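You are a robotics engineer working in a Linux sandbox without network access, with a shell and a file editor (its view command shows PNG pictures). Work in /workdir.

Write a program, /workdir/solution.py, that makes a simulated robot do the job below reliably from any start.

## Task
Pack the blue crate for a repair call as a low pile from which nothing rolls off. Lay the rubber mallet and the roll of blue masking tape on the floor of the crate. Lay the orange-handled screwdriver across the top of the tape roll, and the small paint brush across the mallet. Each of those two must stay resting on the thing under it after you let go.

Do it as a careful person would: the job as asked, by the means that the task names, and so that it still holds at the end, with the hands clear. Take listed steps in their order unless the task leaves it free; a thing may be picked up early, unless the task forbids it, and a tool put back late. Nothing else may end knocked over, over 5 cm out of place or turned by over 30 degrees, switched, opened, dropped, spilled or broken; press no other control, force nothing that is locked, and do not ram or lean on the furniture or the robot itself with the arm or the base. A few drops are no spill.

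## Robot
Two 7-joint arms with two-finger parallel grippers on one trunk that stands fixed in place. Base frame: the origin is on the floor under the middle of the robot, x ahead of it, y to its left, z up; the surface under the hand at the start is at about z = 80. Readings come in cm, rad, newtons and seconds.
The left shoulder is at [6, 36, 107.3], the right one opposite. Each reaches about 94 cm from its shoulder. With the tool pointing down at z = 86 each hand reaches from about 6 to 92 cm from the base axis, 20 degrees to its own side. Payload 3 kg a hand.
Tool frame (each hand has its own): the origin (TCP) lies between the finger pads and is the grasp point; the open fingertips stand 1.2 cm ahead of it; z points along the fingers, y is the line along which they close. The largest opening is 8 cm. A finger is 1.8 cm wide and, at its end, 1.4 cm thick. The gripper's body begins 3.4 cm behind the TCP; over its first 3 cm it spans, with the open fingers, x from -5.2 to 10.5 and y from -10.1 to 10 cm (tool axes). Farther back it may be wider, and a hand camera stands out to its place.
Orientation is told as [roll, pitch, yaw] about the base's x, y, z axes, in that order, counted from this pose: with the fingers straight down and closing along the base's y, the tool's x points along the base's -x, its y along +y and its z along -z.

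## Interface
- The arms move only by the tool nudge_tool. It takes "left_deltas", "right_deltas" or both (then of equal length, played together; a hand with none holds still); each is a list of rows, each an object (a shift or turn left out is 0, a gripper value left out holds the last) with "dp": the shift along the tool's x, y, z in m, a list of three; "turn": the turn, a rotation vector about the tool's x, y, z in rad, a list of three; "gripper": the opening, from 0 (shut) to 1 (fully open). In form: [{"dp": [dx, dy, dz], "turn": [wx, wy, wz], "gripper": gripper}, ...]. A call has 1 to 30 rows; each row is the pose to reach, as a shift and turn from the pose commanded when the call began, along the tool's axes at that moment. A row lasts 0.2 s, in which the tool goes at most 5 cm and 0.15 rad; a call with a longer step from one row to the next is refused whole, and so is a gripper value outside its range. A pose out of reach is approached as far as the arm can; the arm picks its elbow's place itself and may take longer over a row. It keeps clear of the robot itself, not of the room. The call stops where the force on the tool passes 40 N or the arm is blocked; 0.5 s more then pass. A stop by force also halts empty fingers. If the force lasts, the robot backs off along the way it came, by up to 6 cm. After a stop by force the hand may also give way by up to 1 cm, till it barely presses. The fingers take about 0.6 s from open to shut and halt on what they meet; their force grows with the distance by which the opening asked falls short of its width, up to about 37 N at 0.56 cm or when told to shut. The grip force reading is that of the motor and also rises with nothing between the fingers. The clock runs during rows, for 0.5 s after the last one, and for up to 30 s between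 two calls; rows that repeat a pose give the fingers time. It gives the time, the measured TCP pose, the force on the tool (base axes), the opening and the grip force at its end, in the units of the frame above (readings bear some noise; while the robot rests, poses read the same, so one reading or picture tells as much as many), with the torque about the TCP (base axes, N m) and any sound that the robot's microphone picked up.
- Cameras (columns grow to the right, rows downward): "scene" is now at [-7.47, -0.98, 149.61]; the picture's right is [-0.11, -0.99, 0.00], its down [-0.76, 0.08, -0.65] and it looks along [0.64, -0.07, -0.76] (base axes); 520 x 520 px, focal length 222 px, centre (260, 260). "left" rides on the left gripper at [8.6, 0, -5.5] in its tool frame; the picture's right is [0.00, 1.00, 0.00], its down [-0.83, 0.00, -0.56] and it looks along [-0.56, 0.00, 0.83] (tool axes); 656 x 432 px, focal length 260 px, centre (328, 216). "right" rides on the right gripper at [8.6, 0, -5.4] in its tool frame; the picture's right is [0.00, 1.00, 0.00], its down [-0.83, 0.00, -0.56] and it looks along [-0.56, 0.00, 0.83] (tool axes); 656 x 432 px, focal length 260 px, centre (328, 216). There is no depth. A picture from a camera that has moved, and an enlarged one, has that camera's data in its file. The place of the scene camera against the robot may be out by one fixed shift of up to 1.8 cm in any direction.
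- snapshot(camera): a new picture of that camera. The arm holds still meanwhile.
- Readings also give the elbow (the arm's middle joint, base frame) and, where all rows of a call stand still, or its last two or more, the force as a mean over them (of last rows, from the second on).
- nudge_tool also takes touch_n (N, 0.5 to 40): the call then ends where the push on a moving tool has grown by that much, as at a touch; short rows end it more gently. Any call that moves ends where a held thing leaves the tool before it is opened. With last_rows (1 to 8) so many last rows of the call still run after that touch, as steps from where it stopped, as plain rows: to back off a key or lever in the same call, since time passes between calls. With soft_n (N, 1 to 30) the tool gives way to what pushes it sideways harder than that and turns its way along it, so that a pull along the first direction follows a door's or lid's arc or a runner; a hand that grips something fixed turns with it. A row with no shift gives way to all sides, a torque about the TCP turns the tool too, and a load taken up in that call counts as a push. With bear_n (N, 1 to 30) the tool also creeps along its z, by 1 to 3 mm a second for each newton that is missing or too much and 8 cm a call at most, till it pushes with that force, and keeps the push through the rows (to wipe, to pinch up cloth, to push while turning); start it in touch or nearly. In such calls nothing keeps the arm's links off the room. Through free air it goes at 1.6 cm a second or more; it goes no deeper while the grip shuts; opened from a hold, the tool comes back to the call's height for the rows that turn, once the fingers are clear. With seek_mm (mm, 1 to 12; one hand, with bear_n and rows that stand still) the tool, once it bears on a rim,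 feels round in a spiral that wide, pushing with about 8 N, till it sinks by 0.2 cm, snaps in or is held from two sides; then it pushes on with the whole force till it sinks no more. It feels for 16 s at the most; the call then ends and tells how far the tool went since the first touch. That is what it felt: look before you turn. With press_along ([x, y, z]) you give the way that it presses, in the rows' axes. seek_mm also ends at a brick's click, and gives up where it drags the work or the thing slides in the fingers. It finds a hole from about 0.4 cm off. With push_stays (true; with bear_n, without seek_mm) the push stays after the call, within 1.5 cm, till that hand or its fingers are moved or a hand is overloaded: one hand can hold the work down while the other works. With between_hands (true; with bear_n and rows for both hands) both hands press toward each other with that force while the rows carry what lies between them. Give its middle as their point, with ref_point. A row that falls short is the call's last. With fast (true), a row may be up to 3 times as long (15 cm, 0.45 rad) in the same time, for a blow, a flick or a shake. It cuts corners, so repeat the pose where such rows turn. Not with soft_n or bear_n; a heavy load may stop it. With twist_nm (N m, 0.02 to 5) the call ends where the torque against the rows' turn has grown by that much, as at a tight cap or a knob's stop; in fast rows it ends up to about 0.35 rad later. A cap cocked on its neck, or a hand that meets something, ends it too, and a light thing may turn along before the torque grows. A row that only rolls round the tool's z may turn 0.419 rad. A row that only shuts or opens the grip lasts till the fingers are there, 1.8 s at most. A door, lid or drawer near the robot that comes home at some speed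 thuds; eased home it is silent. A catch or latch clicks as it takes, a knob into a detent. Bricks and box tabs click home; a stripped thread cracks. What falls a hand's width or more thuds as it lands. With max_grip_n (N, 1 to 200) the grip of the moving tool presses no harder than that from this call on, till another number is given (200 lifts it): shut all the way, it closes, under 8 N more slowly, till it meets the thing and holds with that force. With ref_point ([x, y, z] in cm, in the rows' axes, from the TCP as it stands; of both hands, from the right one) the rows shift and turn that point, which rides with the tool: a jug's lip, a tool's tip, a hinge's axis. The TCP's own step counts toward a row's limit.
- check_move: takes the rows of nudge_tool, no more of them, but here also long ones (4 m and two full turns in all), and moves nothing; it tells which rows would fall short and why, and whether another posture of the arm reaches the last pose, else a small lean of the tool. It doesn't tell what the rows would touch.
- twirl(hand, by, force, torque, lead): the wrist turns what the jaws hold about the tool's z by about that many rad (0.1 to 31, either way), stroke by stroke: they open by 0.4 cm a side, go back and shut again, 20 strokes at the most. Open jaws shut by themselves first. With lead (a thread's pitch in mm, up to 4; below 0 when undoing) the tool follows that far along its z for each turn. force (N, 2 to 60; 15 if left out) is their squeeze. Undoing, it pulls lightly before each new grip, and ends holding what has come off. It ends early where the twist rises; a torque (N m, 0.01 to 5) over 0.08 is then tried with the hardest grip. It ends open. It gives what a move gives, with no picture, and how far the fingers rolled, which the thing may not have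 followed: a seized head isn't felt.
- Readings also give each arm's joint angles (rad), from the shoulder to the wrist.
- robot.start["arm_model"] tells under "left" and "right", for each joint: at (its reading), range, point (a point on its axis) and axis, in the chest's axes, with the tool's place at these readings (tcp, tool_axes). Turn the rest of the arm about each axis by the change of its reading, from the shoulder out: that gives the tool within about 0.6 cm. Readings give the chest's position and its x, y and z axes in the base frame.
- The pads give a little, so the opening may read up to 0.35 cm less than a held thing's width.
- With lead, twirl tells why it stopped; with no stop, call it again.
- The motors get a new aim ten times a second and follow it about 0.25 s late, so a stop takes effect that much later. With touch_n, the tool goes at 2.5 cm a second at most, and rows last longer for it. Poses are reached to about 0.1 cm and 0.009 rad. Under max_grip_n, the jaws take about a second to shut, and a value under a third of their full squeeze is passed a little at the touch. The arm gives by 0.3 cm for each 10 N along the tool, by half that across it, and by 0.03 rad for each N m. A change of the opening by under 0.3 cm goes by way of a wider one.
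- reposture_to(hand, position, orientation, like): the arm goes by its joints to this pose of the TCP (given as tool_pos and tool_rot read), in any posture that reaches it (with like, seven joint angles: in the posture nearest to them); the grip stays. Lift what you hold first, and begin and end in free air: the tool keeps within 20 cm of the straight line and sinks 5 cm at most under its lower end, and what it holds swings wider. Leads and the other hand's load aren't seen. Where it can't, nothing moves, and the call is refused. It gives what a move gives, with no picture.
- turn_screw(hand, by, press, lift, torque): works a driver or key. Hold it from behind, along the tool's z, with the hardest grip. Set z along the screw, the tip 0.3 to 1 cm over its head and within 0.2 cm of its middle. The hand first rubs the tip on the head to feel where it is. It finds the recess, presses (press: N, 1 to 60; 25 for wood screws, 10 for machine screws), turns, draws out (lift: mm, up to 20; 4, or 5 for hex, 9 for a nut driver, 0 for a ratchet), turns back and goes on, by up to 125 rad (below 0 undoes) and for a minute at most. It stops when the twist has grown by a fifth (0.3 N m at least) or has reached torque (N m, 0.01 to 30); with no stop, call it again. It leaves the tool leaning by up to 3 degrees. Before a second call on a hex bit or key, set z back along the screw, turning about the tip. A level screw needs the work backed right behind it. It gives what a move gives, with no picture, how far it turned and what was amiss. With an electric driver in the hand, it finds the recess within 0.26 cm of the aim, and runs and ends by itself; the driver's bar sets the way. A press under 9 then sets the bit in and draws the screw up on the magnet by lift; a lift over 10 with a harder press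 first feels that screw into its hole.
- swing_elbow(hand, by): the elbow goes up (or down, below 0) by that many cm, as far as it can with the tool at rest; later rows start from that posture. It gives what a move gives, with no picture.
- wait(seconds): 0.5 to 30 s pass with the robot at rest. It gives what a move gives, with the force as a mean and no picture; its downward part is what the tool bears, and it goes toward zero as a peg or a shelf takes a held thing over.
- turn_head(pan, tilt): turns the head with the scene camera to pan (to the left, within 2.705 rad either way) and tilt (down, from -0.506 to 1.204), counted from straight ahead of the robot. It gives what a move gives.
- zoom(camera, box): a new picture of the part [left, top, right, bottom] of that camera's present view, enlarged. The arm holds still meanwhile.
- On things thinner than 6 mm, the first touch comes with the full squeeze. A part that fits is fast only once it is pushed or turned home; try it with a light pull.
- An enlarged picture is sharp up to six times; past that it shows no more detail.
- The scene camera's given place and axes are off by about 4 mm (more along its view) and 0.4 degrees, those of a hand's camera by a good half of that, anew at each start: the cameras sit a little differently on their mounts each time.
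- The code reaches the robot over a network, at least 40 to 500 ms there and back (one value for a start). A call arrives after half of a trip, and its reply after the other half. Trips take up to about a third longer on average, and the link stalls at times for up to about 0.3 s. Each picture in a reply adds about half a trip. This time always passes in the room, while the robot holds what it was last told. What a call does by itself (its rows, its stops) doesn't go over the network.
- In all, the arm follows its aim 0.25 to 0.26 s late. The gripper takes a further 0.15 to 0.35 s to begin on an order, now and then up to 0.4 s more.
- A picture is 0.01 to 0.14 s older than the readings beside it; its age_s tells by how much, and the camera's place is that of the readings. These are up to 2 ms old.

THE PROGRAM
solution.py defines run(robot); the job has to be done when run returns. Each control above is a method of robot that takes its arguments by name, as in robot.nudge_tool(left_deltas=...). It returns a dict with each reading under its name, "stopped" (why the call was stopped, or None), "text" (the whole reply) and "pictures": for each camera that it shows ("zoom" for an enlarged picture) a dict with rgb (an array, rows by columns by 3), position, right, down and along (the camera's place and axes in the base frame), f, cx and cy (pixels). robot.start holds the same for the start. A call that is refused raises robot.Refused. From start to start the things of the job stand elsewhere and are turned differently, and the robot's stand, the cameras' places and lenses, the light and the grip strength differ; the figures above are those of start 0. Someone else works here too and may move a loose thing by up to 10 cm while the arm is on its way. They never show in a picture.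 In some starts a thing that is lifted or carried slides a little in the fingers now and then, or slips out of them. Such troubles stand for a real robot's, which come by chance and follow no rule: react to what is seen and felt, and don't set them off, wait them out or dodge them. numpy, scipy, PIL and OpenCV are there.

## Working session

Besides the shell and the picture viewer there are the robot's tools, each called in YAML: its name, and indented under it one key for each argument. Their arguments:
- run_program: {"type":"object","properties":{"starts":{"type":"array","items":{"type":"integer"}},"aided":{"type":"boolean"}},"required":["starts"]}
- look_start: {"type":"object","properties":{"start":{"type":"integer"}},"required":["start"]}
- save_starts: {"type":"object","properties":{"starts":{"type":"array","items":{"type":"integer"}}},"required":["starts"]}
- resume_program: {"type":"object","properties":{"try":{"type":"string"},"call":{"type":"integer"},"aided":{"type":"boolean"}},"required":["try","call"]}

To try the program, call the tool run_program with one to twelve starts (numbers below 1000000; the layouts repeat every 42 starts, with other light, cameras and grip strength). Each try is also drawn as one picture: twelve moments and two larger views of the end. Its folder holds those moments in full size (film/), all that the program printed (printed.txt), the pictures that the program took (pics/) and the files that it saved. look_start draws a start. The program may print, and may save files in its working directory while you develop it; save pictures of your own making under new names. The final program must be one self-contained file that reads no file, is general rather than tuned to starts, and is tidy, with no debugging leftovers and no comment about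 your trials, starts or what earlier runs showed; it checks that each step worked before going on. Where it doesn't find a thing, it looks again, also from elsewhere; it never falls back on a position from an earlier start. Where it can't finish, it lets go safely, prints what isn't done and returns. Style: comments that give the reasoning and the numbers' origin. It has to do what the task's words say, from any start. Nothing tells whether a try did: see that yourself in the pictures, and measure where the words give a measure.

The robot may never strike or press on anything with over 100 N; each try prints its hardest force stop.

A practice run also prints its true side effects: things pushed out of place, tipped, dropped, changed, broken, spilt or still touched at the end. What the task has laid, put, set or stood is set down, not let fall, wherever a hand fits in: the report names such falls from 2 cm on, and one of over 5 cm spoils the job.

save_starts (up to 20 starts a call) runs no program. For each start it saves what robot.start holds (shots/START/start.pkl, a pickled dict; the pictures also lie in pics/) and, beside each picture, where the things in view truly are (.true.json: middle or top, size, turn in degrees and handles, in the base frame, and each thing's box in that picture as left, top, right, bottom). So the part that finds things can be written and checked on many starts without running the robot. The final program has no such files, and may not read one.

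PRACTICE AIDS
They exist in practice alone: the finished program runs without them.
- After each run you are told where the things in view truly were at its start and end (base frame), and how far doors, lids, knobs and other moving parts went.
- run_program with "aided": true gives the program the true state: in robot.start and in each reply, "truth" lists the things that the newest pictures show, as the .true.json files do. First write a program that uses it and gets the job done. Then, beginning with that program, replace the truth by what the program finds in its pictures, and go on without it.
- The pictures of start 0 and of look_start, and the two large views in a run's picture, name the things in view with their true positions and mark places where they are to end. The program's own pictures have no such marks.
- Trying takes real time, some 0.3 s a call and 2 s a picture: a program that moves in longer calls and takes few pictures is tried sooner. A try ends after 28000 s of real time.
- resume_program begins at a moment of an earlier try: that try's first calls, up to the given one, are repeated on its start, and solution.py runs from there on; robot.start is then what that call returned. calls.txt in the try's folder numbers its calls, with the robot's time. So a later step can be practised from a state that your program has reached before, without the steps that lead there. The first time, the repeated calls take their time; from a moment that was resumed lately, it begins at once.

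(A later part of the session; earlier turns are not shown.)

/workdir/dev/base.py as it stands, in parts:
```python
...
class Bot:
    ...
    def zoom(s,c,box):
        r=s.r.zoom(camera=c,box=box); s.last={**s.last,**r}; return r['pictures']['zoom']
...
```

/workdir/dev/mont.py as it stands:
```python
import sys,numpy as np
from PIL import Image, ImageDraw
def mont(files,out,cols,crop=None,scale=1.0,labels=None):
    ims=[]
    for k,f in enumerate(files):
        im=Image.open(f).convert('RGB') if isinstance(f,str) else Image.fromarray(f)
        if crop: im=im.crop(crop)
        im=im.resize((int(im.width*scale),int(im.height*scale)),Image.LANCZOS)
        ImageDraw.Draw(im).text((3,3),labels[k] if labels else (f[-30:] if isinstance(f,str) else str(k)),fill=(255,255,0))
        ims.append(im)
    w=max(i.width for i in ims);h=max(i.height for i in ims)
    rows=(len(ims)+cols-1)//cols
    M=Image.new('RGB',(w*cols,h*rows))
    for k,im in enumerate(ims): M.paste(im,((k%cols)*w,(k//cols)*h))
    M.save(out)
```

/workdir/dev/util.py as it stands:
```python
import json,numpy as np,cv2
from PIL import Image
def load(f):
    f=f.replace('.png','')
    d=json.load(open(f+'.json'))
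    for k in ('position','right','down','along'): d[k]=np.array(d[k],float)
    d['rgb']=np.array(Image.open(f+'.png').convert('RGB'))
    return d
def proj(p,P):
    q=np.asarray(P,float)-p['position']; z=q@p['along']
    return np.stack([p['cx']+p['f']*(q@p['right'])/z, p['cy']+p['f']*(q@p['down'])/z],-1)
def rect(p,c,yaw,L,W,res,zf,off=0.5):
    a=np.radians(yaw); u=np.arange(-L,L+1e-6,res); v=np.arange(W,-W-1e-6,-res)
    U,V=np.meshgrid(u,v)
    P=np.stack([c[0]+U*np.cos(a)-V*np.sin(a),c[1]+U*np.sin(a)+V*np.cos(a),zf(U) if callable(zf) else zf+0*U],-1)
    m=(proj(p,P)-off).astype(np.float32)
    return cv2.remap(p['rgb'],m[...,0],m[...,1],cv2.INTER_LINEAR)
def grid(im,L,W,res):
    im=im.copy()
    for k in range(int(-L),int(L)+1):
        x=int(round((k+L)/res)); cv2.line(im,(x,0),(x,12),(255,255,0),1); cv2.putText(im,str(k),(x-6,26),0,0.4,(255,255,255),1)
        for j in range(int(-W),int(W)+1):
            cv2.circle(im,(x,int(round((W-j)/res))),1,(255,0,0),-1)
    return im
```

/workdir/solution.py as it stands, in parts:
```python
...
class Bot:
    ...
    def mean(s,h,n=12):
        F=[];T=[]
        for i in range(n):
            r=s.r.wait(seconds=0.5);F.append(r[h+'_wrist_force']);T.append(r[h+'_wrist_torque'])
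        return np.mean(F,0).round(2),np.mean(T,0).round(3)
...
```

View /tmp/m1.png

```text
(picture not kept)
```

```bash
cd /workdir; cat > dev/data.py <<'EOF'
import pickle,json,glob,numpy as np,sys
sys.path.insert(0,'/workdir/dev')
from util import load
NAMES={'rubber mallet':'mallet','masking tape':'tape','cross screwdriver':'screwdriver','paint brush':'brush','blue crate':'crate'}
def truth(k):
    T={}
    for f in glob.glob(f'/workdir/shots/{k}/pics/*.true.json'):
        for t in json.load(open(f))['things']:
            if t['name'] in NAMES:
                if 'centre' in t: T[NAMES[t['name']]]=t
                elif 'top' in t: T.setdefault('crate',dict(centre=t['top'],yaw=t['yaw']))
    if k==7: T['crate']=dict(centre=[81.0,-15.8,87.5],yaw=82)
    return T
def pics(k):
    if k<10:
        fs=sorted(glob.glob(f'/workdir/runs/010_start{k}/pics/*.png'))[3:]
        return {n:load(f) for n,f in zip(('L','R','L2','C','R2'),fs)}
    return pickle.load(open(f'/workdir/runs/011_start{k}/data.pkl','rb'))['pics']
def toolpose(p):
    # tool pose from an unzoomed hand picture
    r,d,a=(np.array(p[k],float) for k in('right','down','along'))
    C=np.array([[0,1,0],[-0.8274,0,-0.5616],[-0.5616,0,0.8274]])
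    R=np.array([r,d,a]).T@C
    M=np.eye(4);M[:3,:3]=R;M[:3,3]=np.array(p['position'])-R@[8.55,0,-5.5];return M
EOF
python3 - <<'EOF'
import sys; sys.path.insert(0,'/workdir/dev')
from data import *
from util import proj
import cv2
pts={'yellow':('mallet',3,0,82.4),'head':('mallet',13,2,83),'grip':('mallet',-11,0,81.6),'orange':('screwdriver',-1.2,0,81.4),'dblack':('screwdriver',-5.5,0,81.5),'steel':('screwdriver',5,0,81.1),'wood':('brush',-5,0,80.6),'wood2':('brush',0,0,80.6),'ferr':('brush',2.4,0,81),'brist':('brush',5.8,0,80.8),'tape':('tape',4.9,0,82.5),'core':('tape',3.97,0,82.5),'table':('brush',-3,3,80),'table2':('mallet',3,3,80)}
out={n:[] for n in pts}
for k in range(20):
    T=truth(k)
    for tag,p in pics(k).items():
        for n,(th,s,l,z) in pts.items():
            if (tag[0]=='L')!=(th in('mallet','tape')) or tag=='C':continue
            t=T[th];a=np.radians(t['yaw']);P=[t['centre'][0]+s*np.cos(a)-l*np.sin(a),t['centre'][1]+s*np.sin(a)+l*np.cos(a),z]
            u,v=proj({k:np.array(p[k]) for k in p if k not in('truth',)},P)
            if 3<u<650 and 3<v<283: out[n].append(p['rgb'][int(v),int(u)].astype(float))
for n,v in out.items():
    v=np.array(v);w=(v[:,0]-v[:,2])/(v[:,0]+v[:,2]+20); rg=(v[:,0]-v[:,1])/(v[:,0]+v[:,1]+20)
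    print(n,len(v),np.median(v,0),'warm',np.percentile(w,[0,10,50,90,100]).round(2),'rg',np.percentile(rg,[10,50,90]).round(2),'R',np.percentile(v[:,0],[0,10,90,100]).round())
EOF
ls runs/002_start0/pics runs/004_start7/pics | grep png | tr '\n' ' '
```

```text
yellow 32 [249. 225. 125.] warm [0.23 0.25 0.3  0.37 0.42] rg [0.01 0.03 0.07] R [192. 229. 255. 255.]
head 27 [98. 98. 95.] warm [-0.04 -0.01  0.01  0.06  0.07] rg [-0.01  0.    0.03] R [ 68.  75. 113. 118.]
grip 28 [96.  94.5 91. ] warm [-0.03 -0.    0.03  0.07  0.1 ] rg [-0.02  0.    0.04] R [ 73.  79. 108. 124.]
orange 27 [233. 161. 121.] warm [0.14 0.24 0.3  0.36 0.43] rg [0.13 0.17 0.2 ] R [113. 187. 251. 255.]
dblack 26 [84.  81.  75.5] warm [-0.01 -0.01  0.03  0.05  0.08] rg [-0.01  0.01  0.02] R [ 53.  68.  98. 116.]
steel 25 [134. 140. 148.] warm [-0.21 -0.14 -0.06 -0.    0.04] rg [-0.06 -0.02 -0.01] R [ 72.  81. 205. 243.]
wood 27 [209. 190. 159.] warm [-0.01  0.01  0.14  0.18  0.26] rg [0.   0.06 0.08] R [142. 172. 253. 255.]
wood2 27 [218. 190. 161.] warm [-0.01  0.02  0.14  0.21  0.29] rg [0.01 0.05 0.08] R [150. 168. 255. 255.]
ferr 27 [202. 210. 212.] warm [-0.19 -0.07  0.    0.04  0.06] rg [-0.02  0.    0.02] R [ 56.  81. 255. 255.]
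brist 27 [71. 68. 63.] warm [-0.03 -0.01  0.04  0.07  0.1 ] rg [-0.01  0.01  0.04] R [ 42.  55.  93. 100.]
tape 27 [ 92. 123. 194.] warm [-0.44 -0.38 -0.34 -0.31 -0.29] rg [-0.17 -0.14 -0.12] R [ 58.  79. 103. 113.]
core 27 [169. 166. 183.] warm [-0.34 -0.28 -0.01  0.12  0.22] rg [-0.11  0.01  0.04] R [ 52.  79. 234. 255.]
table 27 [ 87. 120. 167.] warm [-0.44 -0.37 -0.29 -0.17 -0.06] rg [-0.2  -0.15 -0.12] R [ 43.  66. 100. 102.]
table2 31 [ 78. 102. 144.] warm [-0.37 -0.33 -0.27 -0.21  0.2 ] rg [-0.15 -0.12 -0.08] R [ 49.  56. 103. 255.]
000_left.png 000_right.png 000_scene.png 002_left.png 003_zoom.png 005_left.png 006_zoom.png 009_right.png 010_zoom.png 012_right.png 013_zoom.png 021_right.png 022_zoom.png 023_zoom.png 000_left.png 000_right.png 000_scene.png 003_zoom.png 005_zoom.png 008_zoom.png 010_zoom.png 012_zoom.png 015_zoom.png 033_left.png 051_left.png 055_zoom.png 064_left.png 
```

```bash
cd /workdir; python3 - <<'EOF'
import sys; sys.path.insert(0,'/workdir/dev')
from data import *
from util import *
from PIL import Image
T=truth(7)
import glob
for f in sorted(glob.glob('runs/004_start7/pics/*zoom.png')):
    p=load(f); t=(80-p['position'][2])/p['along'][2]; print(f,p['position'],(p['position']+t*p['along']).round(1),p['f'])
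print({k:(v['centre'],v['yaw']) for k,v in T.items()})
EOF
```

```text
runs/004_start7/pics/003_zoom.png [ 64.92  13.38 115.37] [70.5 13.4 80. ] 401.9
runs/004_start7/pics/005_zoom.png [ 60.9   13.86 108.04] [61.  13.8 80. ] 803.7
runs/004_start7/pics/008_zoom.png [ 65.31  13.85 108.04] [65.4 13.8 80. ] 562.6
runs/004_start7/pics/010_zoom.png [ 61.22  29.16 108.08] [61.2 29.2 80. ] 803.7
runs/004_start7/pics/012_zoom.png [ 58.93 -49.99 104.88] [ 58.9 -49.9  80. ] 854.3
runs/004_start7/pics/015_zoom.png [ 75.27 -46.78 111.11] [ 75.4 -46.9  80. ] 854.3
runs/004_start7/pics/055_zoom.png [ 55.   -34.95 120.46] [ 54.5 107.5  80. ] 562.6
{'mallet': ([71.0, 13.7, 82.9], -180.0), 'tape': ([61.2, 29.1, 81.2], 76.0), 'screwdriver': ([79.7, -46.1, 81.5], 14.0), 'brush': ([58.8, -49.9, 80.6], 39.0), 'crate': ([81.0, -15.8, 87.5], 82)}
```

```bash
cd /workdir; cat > dev/p1_geom.py <<'EOF'
"""Pack the crate: mallet and tape on its floor, screwdriver across the tape, brush across the mallet.

Lengths are in cm and angles in rad; a pose is a 4 x 4 matrix. Everything is found with the hand
cameras by fitting the things' shapes to the colours seen. Every carry is planned against the
arm's reach and the room, felt for with the wrist, and checked in a picture afterwards.
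"""
import itertools

import cv2
import numpy as np
from scipy import ndimage
from scipy.spatial.transform import Rotation

# ------------------------------------------------------------------------------------ geometry

TABLE_Z = 80.0
FLOOR_Z = 80.6                          # the crate's floor
RIM_Z = 95.0                            # the crate measures 40 x 30 x 15
RIM_OUTER = np.array([19.65, 14.75])    # half sizes of the rim's light top face, as pictured
RIM_INNER = np.array([18.7, 13.8])
DOWN = np.diag([-1.0, 1.0, -1.0, 1.0])  # the tool's axes at zero roll, pitch and yaw


def pose(x=0.0, y=0.0, z=0.0, yaw=0.0, pitch=0.0, roll=0.0):
    """One pose, or a stack of them if the arguments are arrays. Pitch lowers the +x end."""
    x, y, z, yaw, pitch, roll = np.broadcast_arrays(x, y, z, yaw, pitch, roll)
    out = np.tile(np.eye(4), (x.size, 1, 1))
    out[:, :3, :3] = Rotation.from_euler('xyz', np.c_[roll.ravel(), pitch.ravel(), yaw.ravel()]).as_matrix()
    out[:, :3, 3] = np.c_[x.ravel(), y.ravel(), z.ravel()]
    return out.reshape(x.shape + (4, 4))


def combos(*values):
    """All combinations of the values, as one array for each argument."""
    return [v.ravel() for v in np.meshgrid(*values, indexing='ij')]


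def inverse(frame):
    return np.linalg.inv(frame)


def apply(frame, points):
    """Points (M, 3) given in the frame, or in each of a stack of frames, in the outer frame."""
    return np.asarray(points, float) @ np.swapaxes(frame[..., :3, :3], -1, -2) + frame[..., None, :3, 3]


def shifted(frame, shift):
    out = frame.copy()
    out[..., :3, 3] += shift
    return out


def unit(v):
    return v / np.maximum(np.linalg.norm(v, axis=-1, keepdims=True), 1e-9)


def wrap(angle):
    return (angle + np.pi) % (2 * np.pi) - np.pi


def yaw_of(frame):
    return np.arctan2(frame[..., 1, 0], frame[..., 0, 0])


def tilt_of(frame):
    return np.arccos(np.clip(np.abs(frame[..., 2, 2]), 0, 1))


def gap(a, b):
    """Level distance between two poses."""
    return np.linalg.norm(a[..., :2, 3] - b[..., :2, 3], axis=-1)


def corners(xs, ys, zs):
    return np.array(list(itertools.product(xs, ys, zs)), float)


# -------------------------------------------------------------------------------------- things

BACK, DARK, PALE, YELLOW, ORANGE, METAL, ANY = range(7)  # BACK: the blue of table and crate


def rod(*stations, half_thickness=None):
    """Corner points of a convex piece along x from (x, half width) pairs; round unless flattened."""
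    angles = np.arange(16) * np.pi / 8
    return np.array([(x, w * np.cos(a), (half_thickness or w) * np.sin(a)) for x, w in stations for a in angles])


def disc(radius, z):
    angles = np.arange(36) * np.pi / 18
    return np.c_[radius * np.cos(angles), radius * np.sin(angles), np.full(36, z)]


class Thing:
    """Shape and colours of a thing, measured in enlarged pictures, and where it is now.

    Its frame sits on its long axis at half its length, with x toward the head, tip or bristles.
    """

    def __init__(self, name, pieces, key, height, pitch):
        self.name = name
        self.pieces = pieces    # (colour, corner points) of convex pieces
        self.key = key          # a boldly coloured spot on the axis, from which a search starts
        self.height = height    # of the frame over a flat surface that the thing lies on
        self.pitch = pitch      # with which it lies there
        self.pose = None

    def lying(self, x, y, yaw, surface=TABLE_Z):
        return pose(x, y, surface + self.height, yaw, self.pitch)


def make_things():
    head = rod((-5.05, 2.5), (-4.6, 2.8), (0, 2.9), (4.6, 2.8), (5.05, 2.5))[:, [1, 0, 2]] + [13.1, 0, 0]
    mallet = Thing('mallet', [
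        (DARK, head),
        (YELLOW, rod((-2.8, 1.2), (10.2, 1.2))),
        (YELLOW, rod((-6.4, 1.35), (-4.0, 1.42), (-2.8, 1.2))),
        (DARK, rod((-15.0, 1.6), (-6.4, 1.4))),
        (ANY, rod((-15.95, 1.2), (-15.0, 1.6)))], key=3.0, height=2.2, pitch=-0.054)
    # The tape is as blue as the table, so only the top of its card core is looked for.
    tape = Thing('tape', [(ANY, disc(3.8, 1.3)), (METAL, disc(4.15, 1.25))], key=3.97, height=1.25, pitch=0.0)
    screwdriver = Thing('screwdriver', [
        (ORANGE, rod((-10.2, 0.6), (-9.7, 1.3), (-8.7, 1.65))),
        (DARK, rod((-8.7, 1.65), (-6.0, 1.7), (-2.4, 1.25))),
        (ORANGE, rod((-2.4, 1.25), (-0.6, 1.3), (0.0, 0.9))),
        (METAL, rod((0.0, 0.3), (9.5, 0.3), (10.2, 0.1)))], key=-5.5, height=1.3, pitch=0.04)
    brush = Thing('brush', [
        (PALE, rod((-7.7, 0.3), (-7.2, 0.75), (-5.5, 1.0), (-2.4, 0.7), half_thickness=0.45)),
        (PALE, rod((-2.4, 0.7), (-0.4, 1.65), (1.1, 1.7), half_thickness=0.45)),
        (METAL, rod((1.1, 1.75), (3.7, 1.75), half_thickness=0.6)),
        (DARK, rod((3.7, 1.7), (7.7, 1.8), half_thickness=0.5))], key=5.7, height=0.6, pitch=0.0)
    return mallet, tape, screwdriver, brush


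EOF
cat > dev/p2_vision.py <<'EOF'
# -------------------------------------------------------------------------------------- vision

def soft(value, width):
    return 0.5 + 0.5 * np.tanh(value / width)


class View:
    """A hand camera's picture as soft colour classes, with the hand itself masked out."""

    def __init__(self, picture, tool, opening):
        self.eye = np.array(picture['position'], float)
        self.axes = np.array([picture['right'], picture['down'], picture['along']], float)
        self.f = picture['f']
        self.centre = np.array([picture['cx'], picture['cy']]) - 0.5  # array indices are pixel middles
        rgb = cv2.GaussianBlur(np.asarray(picture['rgb'], np.float32), (0, 0), 0.6)
        r, g, b = cv2.split(rgb)
        self.shade = np.log(g + 10)
        # Warmth reads about -0.3 on blue (and on the green floor, by the second term), 0 on black,
        # 0.15 on wood and 0.3 on yellow and orange, whatever the brightness; limits lie halfway.
        self.green = np.maximum(0, g - np.maximum(r, b)) / (g + 10)
        warmth = (r - b) / (r + b + 20) - self.green
        solid = soft(warmth + 0.12, 0.07)
        light = np.maximum(soft(g - 135, 30), soft(warmth - 0.13, 0.05))
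        vivid = soft(warmth - 0.18, 0.06)
        red = soft((r - g) / (r + g + 20) - 0.11, 0.04)
        self.classes = np.stack([1 - solid, solid * (1 - light), solid * light,
                                 vivid * (1 - red), vivid * red, solid, 0.5 + 0 * solid])
        a = opening / 2
        finger = np.r_[corners((-1.05, 1.05), (a - 0.15, a + 1.6), (1.35, -0.8)),
                       corners((-1.4, 1.4), (a + 0.1, a + 3.1), (-3.6,))]
        mask = np.ones(r.shape, np.uint8)
        for piece in (finger, finger * [1, -1, 1], corners((-5.2, 2.7), (-10.1, 10.1), (-3.3,))):
            hull = cv2.convexHull(self.project(apply(tool, piece)).astype(np.int32))
            cv2.fillConvexPoly(mask, hull, 0)
        mask[[0, 1, -2, -1], :] = mask[:, [0, 1, -2, -1]] = 0  # what falls outside is clipped to the border
        self.open = mask.astype(np.float32)

    def project(self, points):
        q = (points - self.eye) @ self.axes.T
        return self.centre + self.f * q[..., :2] / np.maximum(q[..., 2:], 1e-3)

    def pixels(self, points):
        """Row and column for each point, kept inside the picture."""
        at = self.project(points)
        return np.clip(at[..., 1], 0, self.open.shape[0] - 1), np.clip(at[..., 0], 0, self.open.shape[1] - 1)

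    def sample(self, image, points):
        """The image, and whether the room is in view there, at a grid of points."""
        row, col = (v.astype(np.float32) for v in self.pixels(points))
        return cv2.remap(image, col, row, cv2.INTER_LINEAR), cv2.remap(self.open, col, row, cv2.INTER_LINEAR) > 0.99


class Outline:
    """The borders between a thing's colours as seen from `eye`, all in the thing's frame."""

    def __init__(self, thing, eye, spacing=0.35):
        self.eye = eye
        self.cones = []  # nearest piece last, so that it covers the others
        points, normals, inside = [], [], []
        for colour, piece in sorted(thing.pieces, key=lambda p: -np.linalg.norm(p[1].mean(0) - eye)):
            ahead = unit(piece.mean(0) - eye)
            side = unit(np.cross(ahead, [0.6, 0.8, 0.05]))
            rays = piece - eye
            flat = rays @ np.array([side, np.cross(ahead, side)]).T / np.maximum(rays @ ahead, 0.1)[:, None]
            start = piece[cv2.convexHull(flat.astype(np.float32), returnPoints=False)[:, 0]]
            end = np.roll(start, -1, axis=0)
            planes = unit(np.cross(start - eye, end - eye))
            planes *= -np.sign(planes @ ahead)[:, None]
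            self.cones.append((colour, planes))
            walked = np.r_[0, np.cumsum(np.linalg.norm(end - start, axis=1))]
            along = np.arange(spacing / 2, walked[-1], spacing)
            edge = np.searchsorted(walked, along) - 1
            points.append(start[edge] + unit(end - start)[edge] * (along - walked[edge])[:, None])
            normals.append(planes[edge])
            inside.append(np.full(len(edge), colour))
        points, normals, inside = map(np.concatenate, (points, normals, inside))
        outside = self.colour_at(points + 0.15 * normals)
        keep = (self.colour_at(points - 0.15 * normals) == inside) & (outside != inside)
        keep &= (inside != ANY) & (outside != ANY) & ((inside != METAL) | (outside == BACK))
        self.points, self.normals, self.inside, self.outside = points[keep], normals[keep], inside[keep], outside[keep]

    def colour_at(self, points):
        colour = np.full(len(points), BACK)
        for piece_colour, planes in self.cones:
            colour[((points - self.eye) @ planes.T).max(1) < 0] = piece_colour
        return colour

    def probes(self, stride):
        """Points on both sides of the borders, the colour due at each, and weights that sum to 1."""
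        points = np.concatenate([(self.points + d * self.normals)[k % stride::stride]
                                 for k, d in enumerate((-0.7, -0.17, 0.35, 0.8))])
        colour = self.colour_at(points)
        points, colour = points[colour != ANY], colour[colour != ANY]
        weight = 1 / np.sqrt(np.bincount(colour)[colour])  # small coloured parts tell the most
        back = colour == BACK
        weight[back] *= weight[~back].sum() / weight[back].sum()  # so that bare table scores nothing
        return points, colour, weight / weight.sum()


def agreement(view, poses, probes):
    """For each pose: how well the colours fit (-1 to 1; unseen probes add 0) and the share in view."""
    points, colour, weight = probes
    scores, shares = [], []
    for chunk in np.array_split(poses, len(poses) // 1500 + 1):
        row, col = (np.rint(v).astype(np.intp) for v in view.pixels(apply(chunk, points)))
        seen = view.open[row, col]
        scores.append((seen * (2 * view.classes[colour, row, col] - 1)) @ weight)
        shares.append(seen @ weight)
    return np.concatenate(scores), np.concatenate(shares)


def outline_in(view, thing, where):
    return Outline(thing, apply(inverse(where), [view.eye])[0])


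def refine(view, thing, where, prior, spread):
    """Slide the outline onto the colour borders near it (least squares, stray borders weighted down).

    `spread` tells how far the pose may be from `prior`: along and about the thing's x, y and z.
    Returns the pose, how well the part in view fits (up to 1) and the share in view.
    """
    stiffness = np.diag(np.asarray(spread, float) ** -2)
    for reach in (1.2, 0.8, 0.5, 0.5, 0.3, 0.3):
        outline = outline_in(view, thing, where)
        offsets = np.arange(-reach - 0.3, reach + 0.31, 0.05)
        lines = outline.points[:, None] + offsets[:, None] * outline.normals[:, None]
        row, col = view.pixels(apply(where, lines))
        inner, outer = (ndimage.map_coordinates(view.classes, [c[:, None] + 0 * row, row, col], order=1)
                        for c in (outline.inside, outline.outside))
        seen = view.open[row.astype(np.intp), col.astype(np.intp)].min(1)
        step = -ndimage.gaussian_filter1d(inner - outer, 2.0, order=1, axis=1)
        peak = np.argmax(step * np.exp(-0.5 * (offsets / reach) ** 2), axis=1)
        near = np.maximum(step, 0) * (np.abs(offsets - offsets[peak, None]) < 0.26)
        strength = near.sum(1)  # 2 for a clean change from the inner to the outer colour
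        miss = (near ** 2) @ offsets / ((near ** 2).sum(1) + 1e-9)
        jacobian = np.c_[outline.normals, np.cross(outline.points, outline.normals)]
        off = inverse(prior) @ where
        off = np.r_[off[:3, 3], Rotation.from_matrix(off[:3, :3]).as_rotvec()]
        move = np.zeros(6)
        for scale in (reach / 2, reach / 3, reach / 4):
            # Neighbouring points share their errors, so each counts as good to 0.25 cm only.
            weight = seen * (strength / 2) ** 2 / (1 + ((miss - jacobian @ move) / scale) ** 2) / 0.25 ** 2
            move = np.linalg.solve((jacobian.T * weight) @ jacobian + stiffness,
                                   (jacobian.T * weight) @ miss - stiffness @ off)
        where = where @ pose(*move[:3], *move[:2:-1])
    score, share = agreement(view, where[None], outline_in(view, thing, where).probes(1))
    return where, score[0] / max(share[0], 1e-3), share[0]


def search(view, thing, spots, surface):
    """The best places for a thing lying flat whose key spot is at one of the spots (x, y)."""
    points = np.c_[spots, np.full(len(spots), surface + thing.height + 1.0)]
    solid, seen = view.sample(view.classes[METAL], points[None])
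    spots = spots[seen[0] & (solid[0] > 0.3)]
    if not len(spots):
        return []
    index, yaw = combos(np.arange(len(spots)), np.arange(0, 2 * np.pi, np.pi / 30))
    poses = thing.lying(spots[index, 0] - thing.key * np.cos(yaw), spots[index, 1] - thing.key * np.sin(yaw), yaw, surface)
    score, _ = agreement(view, poses, Outline(thing, np.array([0, 0, 60.0])).probes(4))
    best = []
    for _ in range(3):
        k = np.argmax(score)
        best.append(poses[k])
        score[(gap(poses, poses[k]) < 2.0) & (np.abs(wrap(yaw - yaw[k])) < 0.4)] = -1
    return best


def rim_scores(view, centre, yaw, span, cell):
    """How well the rim's eight edges fit changes of shade, for crate centres on a square grid."""
    margin = int(round(span / cell))
    half = np.rint((RIM_OUTER + 1.0) / cell).astype(int) + margin
    u, v = np.meshgrid(*(np.arange(-h, h + 1) * cell for h in half), indexing='ij')
    shade, seen = view.sample(view.shade, apply(pose(*centre, RIM_Z, yaw), np.stack([u, v, 0 * u], -1)))
    total = 0
    for axis in (0, 1):
        image, known = (shade, seen) if axis == 0 else (shade.T, seen.T)
        lag = max(1, int(round(0.2 / cell)))
        rise = (np.roll(image, -lag, 0) - np.roll(image, lag, 0)) * (np.roll(known, -lag, 0) & np.roll(known, lag, 0))
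        # Averaging along the wall keeps long straight edges and wipes out slots and clutter.
        rise = ndimage.uniform_filter1d(rise, int(3 / cell), axis=1)
        rise = np.tanh(rise / 0.15)
        length = int(2 * RIM_INNER[1 - axis] / cell) | 1
        window = slice(half[1 - axis] - margin, half[1 - axis] + margin + 1)
        signed, plain = (ndimage.uniform_filter1d(e, length, axis=1)[:, window] for e in (rise, np.abs(rise)))
        rows = half[axis] + np.arange(-margin, margin + 1)
        score = 0
        for side, (edge, outward) in itertools.product((-1, 1), ((RIM_OUTER, 1), (RIM_INNER, -1))):
            # The rim faces the light, so it is mostly brighter than what lies beside it.
            line = 0.6 * plain - 0.4 * side * outward * signed
            score = score + ndimage.shift(line, (-side * edge[axis] / cell, 0), order=1)[rows]
        total = total + (score if axis == 0 else score.T)
    return total / 8


def fit_crate(views, centre, yaws, span, cell):
    """The crate's best pose within `span` of the centre, and its score."""
    best = (None, -np.inf)
    for yaw in yaws:
        score = sum(rim_scores(view, centre, yaw, span, cell) for view in views)
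        if score.max() > best[1]:
            u, v = (np.array(np.unravel_index(score.argmax(), score.shape)) - len(score) // 2) * cell
            best = (pose(*centre, FLOOR_Z, yaw) @ pose(u, v), score.max())
    return best


EOF
cat > dev/build.sh <<'EOF'
cd /workdir; cat dev/p[1-9]_*.py > dev/sol.py; cat dev/sol.py $1 > solution.py
EOF
cat > dev/viz.py <<'EOF'
import numpy as np,cv2
import sol
def draw(img,view,thing,where,scale=1):
    o=sol.outline_in(view,thing,where); uv=(view.project(sol.apply(where,o.points))+0.5)*scale-0.5
    for u,v in uv:
        if abs(u)<5000 and abs(v)<5000: cv2.circle(img,(int(round(u)),int(round(v))),1,(255,0,0),-1)
def drawcrate(img,view,c):
    for e in(sol.RIM_OUTER,sol.RIM_INNER):
        P=[(x,s*e[1],14.4) for s in(-1,1) for x in np.arange(-e[0],e[0],1.)]+[(s*e[0],y,14.4) for s in(-1,1) for y in np.arange(-e[1],e[1],1.)]
        for u,v in view.project(sol.apply(c,P)):
            if abs(u)<5000 and abs(v)<5000: cv2.circle(img,(int(round(u)),int(round(v))),1,(255,255,0),-1)
EOF
cat dev/p[1-9]_*.py > dev/sol.py; cd dev; python3 - <<'EOF'
from data import *
import sol,viz,cv2
from mont import mont
T=truth(7); th={t.name:t for t in sol.make_things()}
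ims=[]
for f,n in (('003','mallet'),('005','mallet'),('010','tape'),('012','brush'),('015','screwdriver')):
    p=load(f'../runs/004_start7/pics/{f}_zoom.png'); v=sol.View(p,sol.pose(0,0,1000),8); v.open[2:-2,2:-2]=1
    t=T[n]; w=th[n].lying(*t['centre'][:2],np.radians(t['yaw']))
    w2,q,sh=sol.refine(v,th[n],w,w,[2,2,.15,.02,.05,.3])
    print(n,(sol.inverse(w)@w2)[:3,3].round(2),np.degrees(sol.wrap(sol.yaw_of(w2)-sol.yaw_of(w))).round(1),np.degrees(np.arcsin(-w2[2,0])).round(1),round(q,2),round(sh,2))
    im=p['rgb'].copy(); viz.draw(im,v,th[n],w2); ims.append(im)
p=pics(11)['L2']; v=sol.View(p,toolpose(p),8); ims.append((p['rgb']*(0.5+0.5*v.open[...,None])).astype(np.uint8))
mont(ims,'/tmp/m1.png',2)
EOF
```

```text
mallet [0.02 0.02 0.02] -0.0 -1.5 0.88 1.0
mallet [-0.12  0.03 -0.01] 0.0 -3.4 0.93 0.54
tape [-0.02 -0.13  0.07] -0.5 0.0 1.0 1.0
brush [-0.14  0.41  0.02] 0.2 0.4 0.8 1.0
screwdriver [-0.09  0.41 -0.  ] -0.1 2.3 0.87 0.89
```

View /tmp/m1.png

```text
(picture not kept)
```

```bash
cd /workdir; python3 - <<'EOF'
s=open('dev/p1_geom.py').read()
s=s.replace("""        (PALE, rod((-7.7, 0.3), (-7.2, 0.75), (-5.5, 1.0), (-2.4, 0.7), half_thickness=0.45)),
        (PALE, rod((-2.4, 0.7), (-0.4, 1.65), (1.1, 1.7), half_thickness=0.45)),
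        (METAL, rod((1.1, 1.75), (3.7, 1.75), half_thickness=0.6)),
        (DARK, rod((3.7, 1.7), (7.7, 1.8), half_thickness=0.5))]""","""        (PALE, rod((-7.7, 0.25), (-7.2, 0.75), (-5.8, 1.0), (-2.2, 0.7), half_thickness=0.45)),
        (PALE, rod((-2.2, 0.7), (-0.1, 1.45), (1.2, 1.68), half_thickness=0.45)),
        (METAL, rod((1.2, 1.72), (3.85, 1.72), half_thickness=0.6)),
        (DARK, rod((3.85, 1.7), (7.7, 1.8), half_thickness=0.5))]""")
s=s.replace("(-9.7, 1.3), (-8.7, 1.65)","(-9.7, 1.3), (-8.6, 1.65)").replace("rod((-8.7, 1.65), (-6.0","rod((-8.6, 1.65), (-6.0")
open('dev/p1_geom.py','w').write(s)
s=open('dev/p2_vision.py').read()
s=s.replace("corners((-5.2, 2.7), (-10.1, 10.1), (-3.3,))","corners((-5.2, 2.3), (-10.1, 10.1), (-3.4,))")
s+='''def measure_table(left, right):
    """The table's near, right and left edge and the pile's front and right end, from two high views."""
    xs, ys = np.arange(35, 125, 0.5), np.arange(-80, 70, 0.5)
    points = np.stack([*np.meshgrid(xs, ys, indexing='ij'), np.full((len(xs), len(ys)), TABLE_Z)], -1)

    def profile(view, image, x_range, y_range, axis):
        """The mean of the image along a strip of the table, for each x (axis 0) or y (axis 1)."""
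        value, seen = view.sample(image, points)
        seen &= ((points[..., :2] >= [x_range[0], y_range[0]]) & (points[..., :2] <= [x_range[1], y_range[1]])).all(-1)
        return (value * seen).sum(1 - axis) / np.maximum(seen.sum(1 - axis), 1)

    def onset(values, places, depth):
        """Where the values step up and stay up for `depth` cm."""
        n = int(2 * depth)
        sums = np.r_[0, np.cumsum(np.r_[np.zeros(n), values, np.zeros(n)])]
        return places[np.argmax((sums[2 * n:] - 2 * sums[n:-n] + sums[:-2 * n])[:len(values)])]

    blue_left, blue_right = (v.classes[BACK] * (v.green < 0.05) for v in (left, right))
    y_left = onset(profile(left, blue_left, (58, 90), (0, 70), 1)[::-1], ys[::-1], 8)
    y_right = onset(profile(right, blue_right, (58, 90), (-80, -20), 1), ys, 8)
    near = onset(profile(left, blue_left, (35, 80), (y_left - 14, y_left - 2), 0)
                 + profile(right, blue_right, (35, 80), (y_right + 2, y_right + 14), 0), xs, 8)
    front = onset(profile(left, left.classes[METAL], (85, 125), (y_left - 35, y_left - 8), 0), xs, 12)
    end = onset(profile(right, right.classes[METAL], (front + 1, front + 9), (y_right + 2, y_right + 45), 1), ys, 8)
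    return near, y_right, y_left, front, end


'''
open('dev/p2_vision.py','w').write(s)
EOF
cat dev/p[1-9]_*.py > dev/sol.py; cd dev; cat > t1.py <<'EOF'
from data import *
import sol,time
th={t.name:t for t in sol.make_things()}
for k in range(20):
    T=truth(k);P=pics(k);V={n:sol.View(p,toolpose(p),8) for n,p in P.items()}
    t0=time.time()
    near,yr,yl,front,end=sol.measure_table(V['L'],V['R'])
    c,s=sol.fit_crate([V['L'],V['R']],(72,-10),np.radians(np.arange(0,180,1.5)),24,0.4)
    c2,s2=sol.fit_crate([V['L'],V['R']],c[:2,3],sol.yaw_of(c)+np.radians(np.arange(-2,2.1,0.25)),1.5,0.1)
    t=T['crate'];ey=(np.degrees(sol.yaw_of(c2))-t['yaw']+90)%180-90
    line=f"{k} tbl {near} {yr} {yl} {front} {end} crate {(c2[:2,3]-t['centre'][:2]).round(1)} {ey:.1f} s{s:.2f} {s2:.2f} t{time.time()-t0:.1f}\n    "
    spots=np.c_[tuple(sol.combos(np.arange(near-4,front+6,0.6),np.arange(yr-4,yl+4,0.6)))]
    spots=spots[(spots[:,0]<front-.5)|(spots[:,1]<end-.5)]
    t0=time.time()
    for n in th:
        v=V['L' if n in('mallet','tape') else 'R']
        f=[sol.refine(v,th[n],p,p,[2,2,.15,.02,.05,.3]) for p in sol.search(v,th[n],spots,80)]
        f.sort(key=lambda f:-f[1]*f[2]**.5); w,q,sh=f[0]
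        e=w[:2,3]-T[n]['centre'][:2]; ey=np.degrees(sol.wrap(sol.yaw_of(w)-np.radians(T[n]['yaw']))) if n!='tape' else 0
        other=max([g[1]*g[2]**.5 for g in f if sol.gap(g[0],w)>2]+[0])
        line+=f"{n[:3]} {np.hypot(*e):.1f} {ey:.0f}d q{q:.2f}/{sh:.1f} ({other:.2f}) | "
    print(line,round(time.time()-t0,1))
EOF
python3 t1.py
```

```text
0 tbl 47.0 -55.5 38.0 105.0 -40.5 crate [-0.2  0.8] 1.2 s0.69 0.60 t2.1
    mal 0.4 1d q0.76/1.0 (0.41) | tap 0.5 0d q0.95/1.0 (0.00) | scr 0.6 -1d q0.54/1.0 (0.32) | bru 0.4 -0d q0.73/1.0 (0.46) |  2.9
1 tbl 47.5 -55.5 38.0 104.5 -41.5 crate [-0.3 -0. ] -0.5 s0.68 0.62 t2.0
    mal 0.3 -1d q0.62/1.0 (0.00) | tap 0.4 0d q0.97/1.0 (0.00) | scr 0.5 0d q0.62/1.0 (0.37) | bru 0.1 -1d q0.76/1.0 (0.47) |  2.7
2 tbl 47.0 -45.5 47.5 105.0 -30.0 crate [-0.2  0. ] 0.2 s0.92 0.86 t1.9
    mal 0.2 -0d q0.70/1.0 (0.00) | tap 0.4 0d q0.92/1.0 (0.00) | scr 0.5 0d q0.65/1.0 (0.38) | bru 0.4 -0d q0.76/1.0 (0.53) |  2.5
3 tbl 47.5 -55.5 38.0 105.0 -41.0 crate [-0.2 -0.7] 0.5 s0.62 0.59 t1.9
    mal 1.0 -2d q0.64/1.0 (0.00) | tap 0.1 0d q0.99/1.0 (0.00) | scr 0.3 -1d q0.61/1.0 (0.33) | bru 0.3 0d q0.76/1.0 (0.49) |  2.7
4 tbl 47.0 -55.5 38.0 105.0 -40.5 crate [-0.3 -0.2] 0.2 s0.82 0.80 t1.9
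    mal 0.2 -0d q0.74/1.0 (0.00) | tap 0.1 0d q0.96/1.0 (0.00) | scr 0.1 0d q0.49/1.0 (0.34) | bru 0.3 0d q0.81/1.0 (0.48) |  2.4
5 tbl 47.0 -55.5 38.0 106.0 -41.0 crate [0.1 0.5] -0.2 s0.89 0.82 t1.9
    mal 0.3 1d q0.71/1.0 (0.36) | tap 0.1 0d q0.91/1.0 (0.00) | scr 0.2 -2d q0.53/1.0 (0.36) | bru 0.3 0d q0.65/1.0 (0.58) |  3.4
6 tbl 52.0 -55.0 38.0 111.0 -41.0 crate [-0.1 -0.3] -0.2 s0.83 0.77 t2.0
    mal 0.1 1d q0.81/1.0 (0.31) | tap 0.2 0d q0.96/1.0 (0.00) | scr 0.6 -1d q0.60/1.0 (0.39) | bru 0.1 2d q0.54/1.0 (0.37) |  4.2
7 tbl 47.0 -55.5 38.0 105.5 -41.0 crate [-0.7 -0.5] 0.0 s0.86 0.75 t2.1
    mal 0.3 1d q0.74/1.0 (0.00) | tap 0.0 0d q0.98/1.0 (0.00) | scr 0.9 -0d q0.62/1.0 (0.29) | bru 0.8 0d q0.82/1.0 (0.44) |  2.2
8 tbl 47.0 -55.0 38.0 105.0 -40.5 crate [-0.4  0. ] -0.3 s0.77 0.71 t1.9
    mal 0.1 1d q0.77/1.0 (0.00) | tap 0.1 0d q0.97/1.0 (0.00) | scr 0.3 -0d q0.67/1.0 (0.37) | bru 0.5 -0d q0.77/1.0 (0.48) |  2.4
9 tbl 47.0 -55.5 38.0 105.5 -41.5 crate [-0.2 -0.2] 0.0 s1.05 0.91 t2.0
    mal 0.2 2d q0.59/1.0 (0.27) | tap 0.2 0d q0.96/1.0 (0.00) | scr 0.3 -0d q0.50/1.0 (0.30) | bru 0.3 0d q0.76/1.0 (0.46) |  2.5
10 tbl 52.5 -55.0 38.0 111.0 -40.5 crate [0.1 0.4] -0.2 s0.79 0.71 t2.1
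    mal 0.7 1d q0.72/1.0 (0.00) | tap 0.3 0d q0.89/1.0 (0.00) | scr 0.2 -1d q0.71/1.0 (0.41) | bru 0.4 0d q0.74/1.0 (0.47) |  3.7
11 tbl 47.0 -50.5 43.5 105.0 -35.5 crate [ 4.7 11.7] -4.2 s0.63 0.53 t2.1
    mal 0.5 0d q0.76/1.0 (0.00) | tap 0.5 0d q0.98/1.0 (0.00) | scr 0.3 0d q0.64/1.0 (0.39) | bru 0.5 -0d q0.85/1.0 (0.51) |  3.0
12 tbl 52.0 -55.0 38.0 111.0 -40.5 crate [-0.2  0.3] -0.8 s0.73 0.68 t2.1
    mal 0.8 1d q0.64/1.0 (0.00) | tap 0.1 0d q0.91/1.0 (0.00) | scr 0.5 -1d q0.63/1.0 (0.43) | bru 0.3 -0d q0.84/1.0 (0.56) |  3.3
13 tbl 47.0 -55.5 37.5 104.5 -41.0 crate [ 0.  -0.2] -0.5 s0.80 0.75 t2.4
    mal 0.3 -0d q0.60/1.0 (0.00) | tap 0.2 0d q0.97/1.0 (0.00) | scr 0.2 3d q0.53/0.9 (0.40) | bru 0.2 0d q0.81/1.0 (0.45) |  2.9
14 tbl 52.5 -50.5 43.0 111.5 -35.5 crate [ 0.1 -0. ] 0.0 s0.80 0.72 t2.1
    mal 0.7 0d q0.75/1.0 (0.38) | tap 0.3 0d q0.86/1.0 (0.00) | scr 0.2 -1d q0.54/1.0 (0.34) | bru 0.2 0d q0.69/1.0 (0.45) |  3.3
15 tbl 47.0 -55.0 38.0 105.5 -40.5 crate [0.2 0. ] 0.0 s0.80 0.77 t2.4
    mal 0.2 0d q0.80/1.0 (0.00) | tap 0.2 0d q0.98/1.0 (0.00) | scr 0.5 -1d q0.55/1.0 (0.36) | bru 0.1 0d q0.82/1.0 (0.43) |  3.3
16 tbl 47.5 -55.0 38.0 105.0 -40.5 crate [-0.2 -0. ] 0.8 s0.61 0.61 t2.4
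    mal 0.7 1d q0.70/1.0 (0.00) | tap 0.3 0d q0.95/1.0 (0.00) | scr 0.3 0d q0.56/1.0 (0.41) | bru 0.5 0d q0.86/1.0 (0.45) |  2.8
17 tbl 52.5 -50.0 43.0 111.0 -35.0 crate [0.  0.1] -0.5 s0.66 0.64 t2.2
    mal 0.2 -0d q0.65/1.0 (0.00) | tap 0.1 0d q0.97/1.0 (0.00) | scr 0.6 -0d q0.53/1.0 (0.24) | bru 0.6 0d q0.81/1.0 (0.43) |  3.5
18 tbl 52.0 -50.5 42.5 110.0 -35.5 crate [-0.2 -0.5] 0.0 s0.62 0.52 t2.3
    mal 0.6 1d q0.71/1.0 (0.00) | tap 0.2 0d q0.91/1.0 (0.00) | scr 0.7 0d q0.63/1.0 (0.35) | bru 0.5 0d q0.83/1.0 (0.50) |  3.8
19 tbl 47.5 -55.5 38.0 105.0 -41.0 crate [-0.3 -0.3] -0.2 s0.83 0.84 t2.3
    mal 0.6 1d q0.64/1.0 (0.00) | tap 0.4 0d q0.92/1.0 (0.00) | scr 0.4 -1d q0.47/1.0 (0.32) | bru 0.1 -0d q0.77/1.0 (0.50) |  3.4
```

```bash
cd /workdir/dev; python3 - <<'EOF'
from data import *
from util import rect,grid
import sol,viz,cv2
from mont import mont
P=pics(11); ims=[]
for n in 'LR':
    p={k:np.array(v) for k,v in P[n].items() if k!='truth'}
    im=rect(p,(100,20 if n=='L' else -30),0,20,25,0.1,80.)
    for x in (100,105): cv2.line(im,(int((x-80)*10),0),(int((x-80)*10),30),(255,255,0),1)
    ims.append(im)
T=truth(11)
V=[sol.View(P[n],toolpose(P[n]),8) for n in'LR']
c,s=sol.fit_crate(V,(72,-10),np.radians(np.arange(0,180,1.5)),24,0.4)
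for n,v in zip('LR',V):
    im=np.clip(P[n]['rgb']*1.3,0,255).astype(np.uint8); viz.drawcrate(im,v,c); ims.append(im)
mont(ims,'/tmp/m1.png',2)
import glob,json
S=set()
for f in glob.glob('../shots/*/pics/*.true.json'):
    for t in json.load(open(f))['things']:
        if 'stator' in t['name']: S.add((int(f.split('/')[2]),*t['centre']))
print(sorted(s for s in S if s[3]<88)[:30]); print(sorted({s[1] for s in S}))
EOF
```

```text
[(13, 104.3, -33.0, 86.1), (13, 104.4, -24.2, 86.1)]
[104.3, 104.4, 104.5]
```

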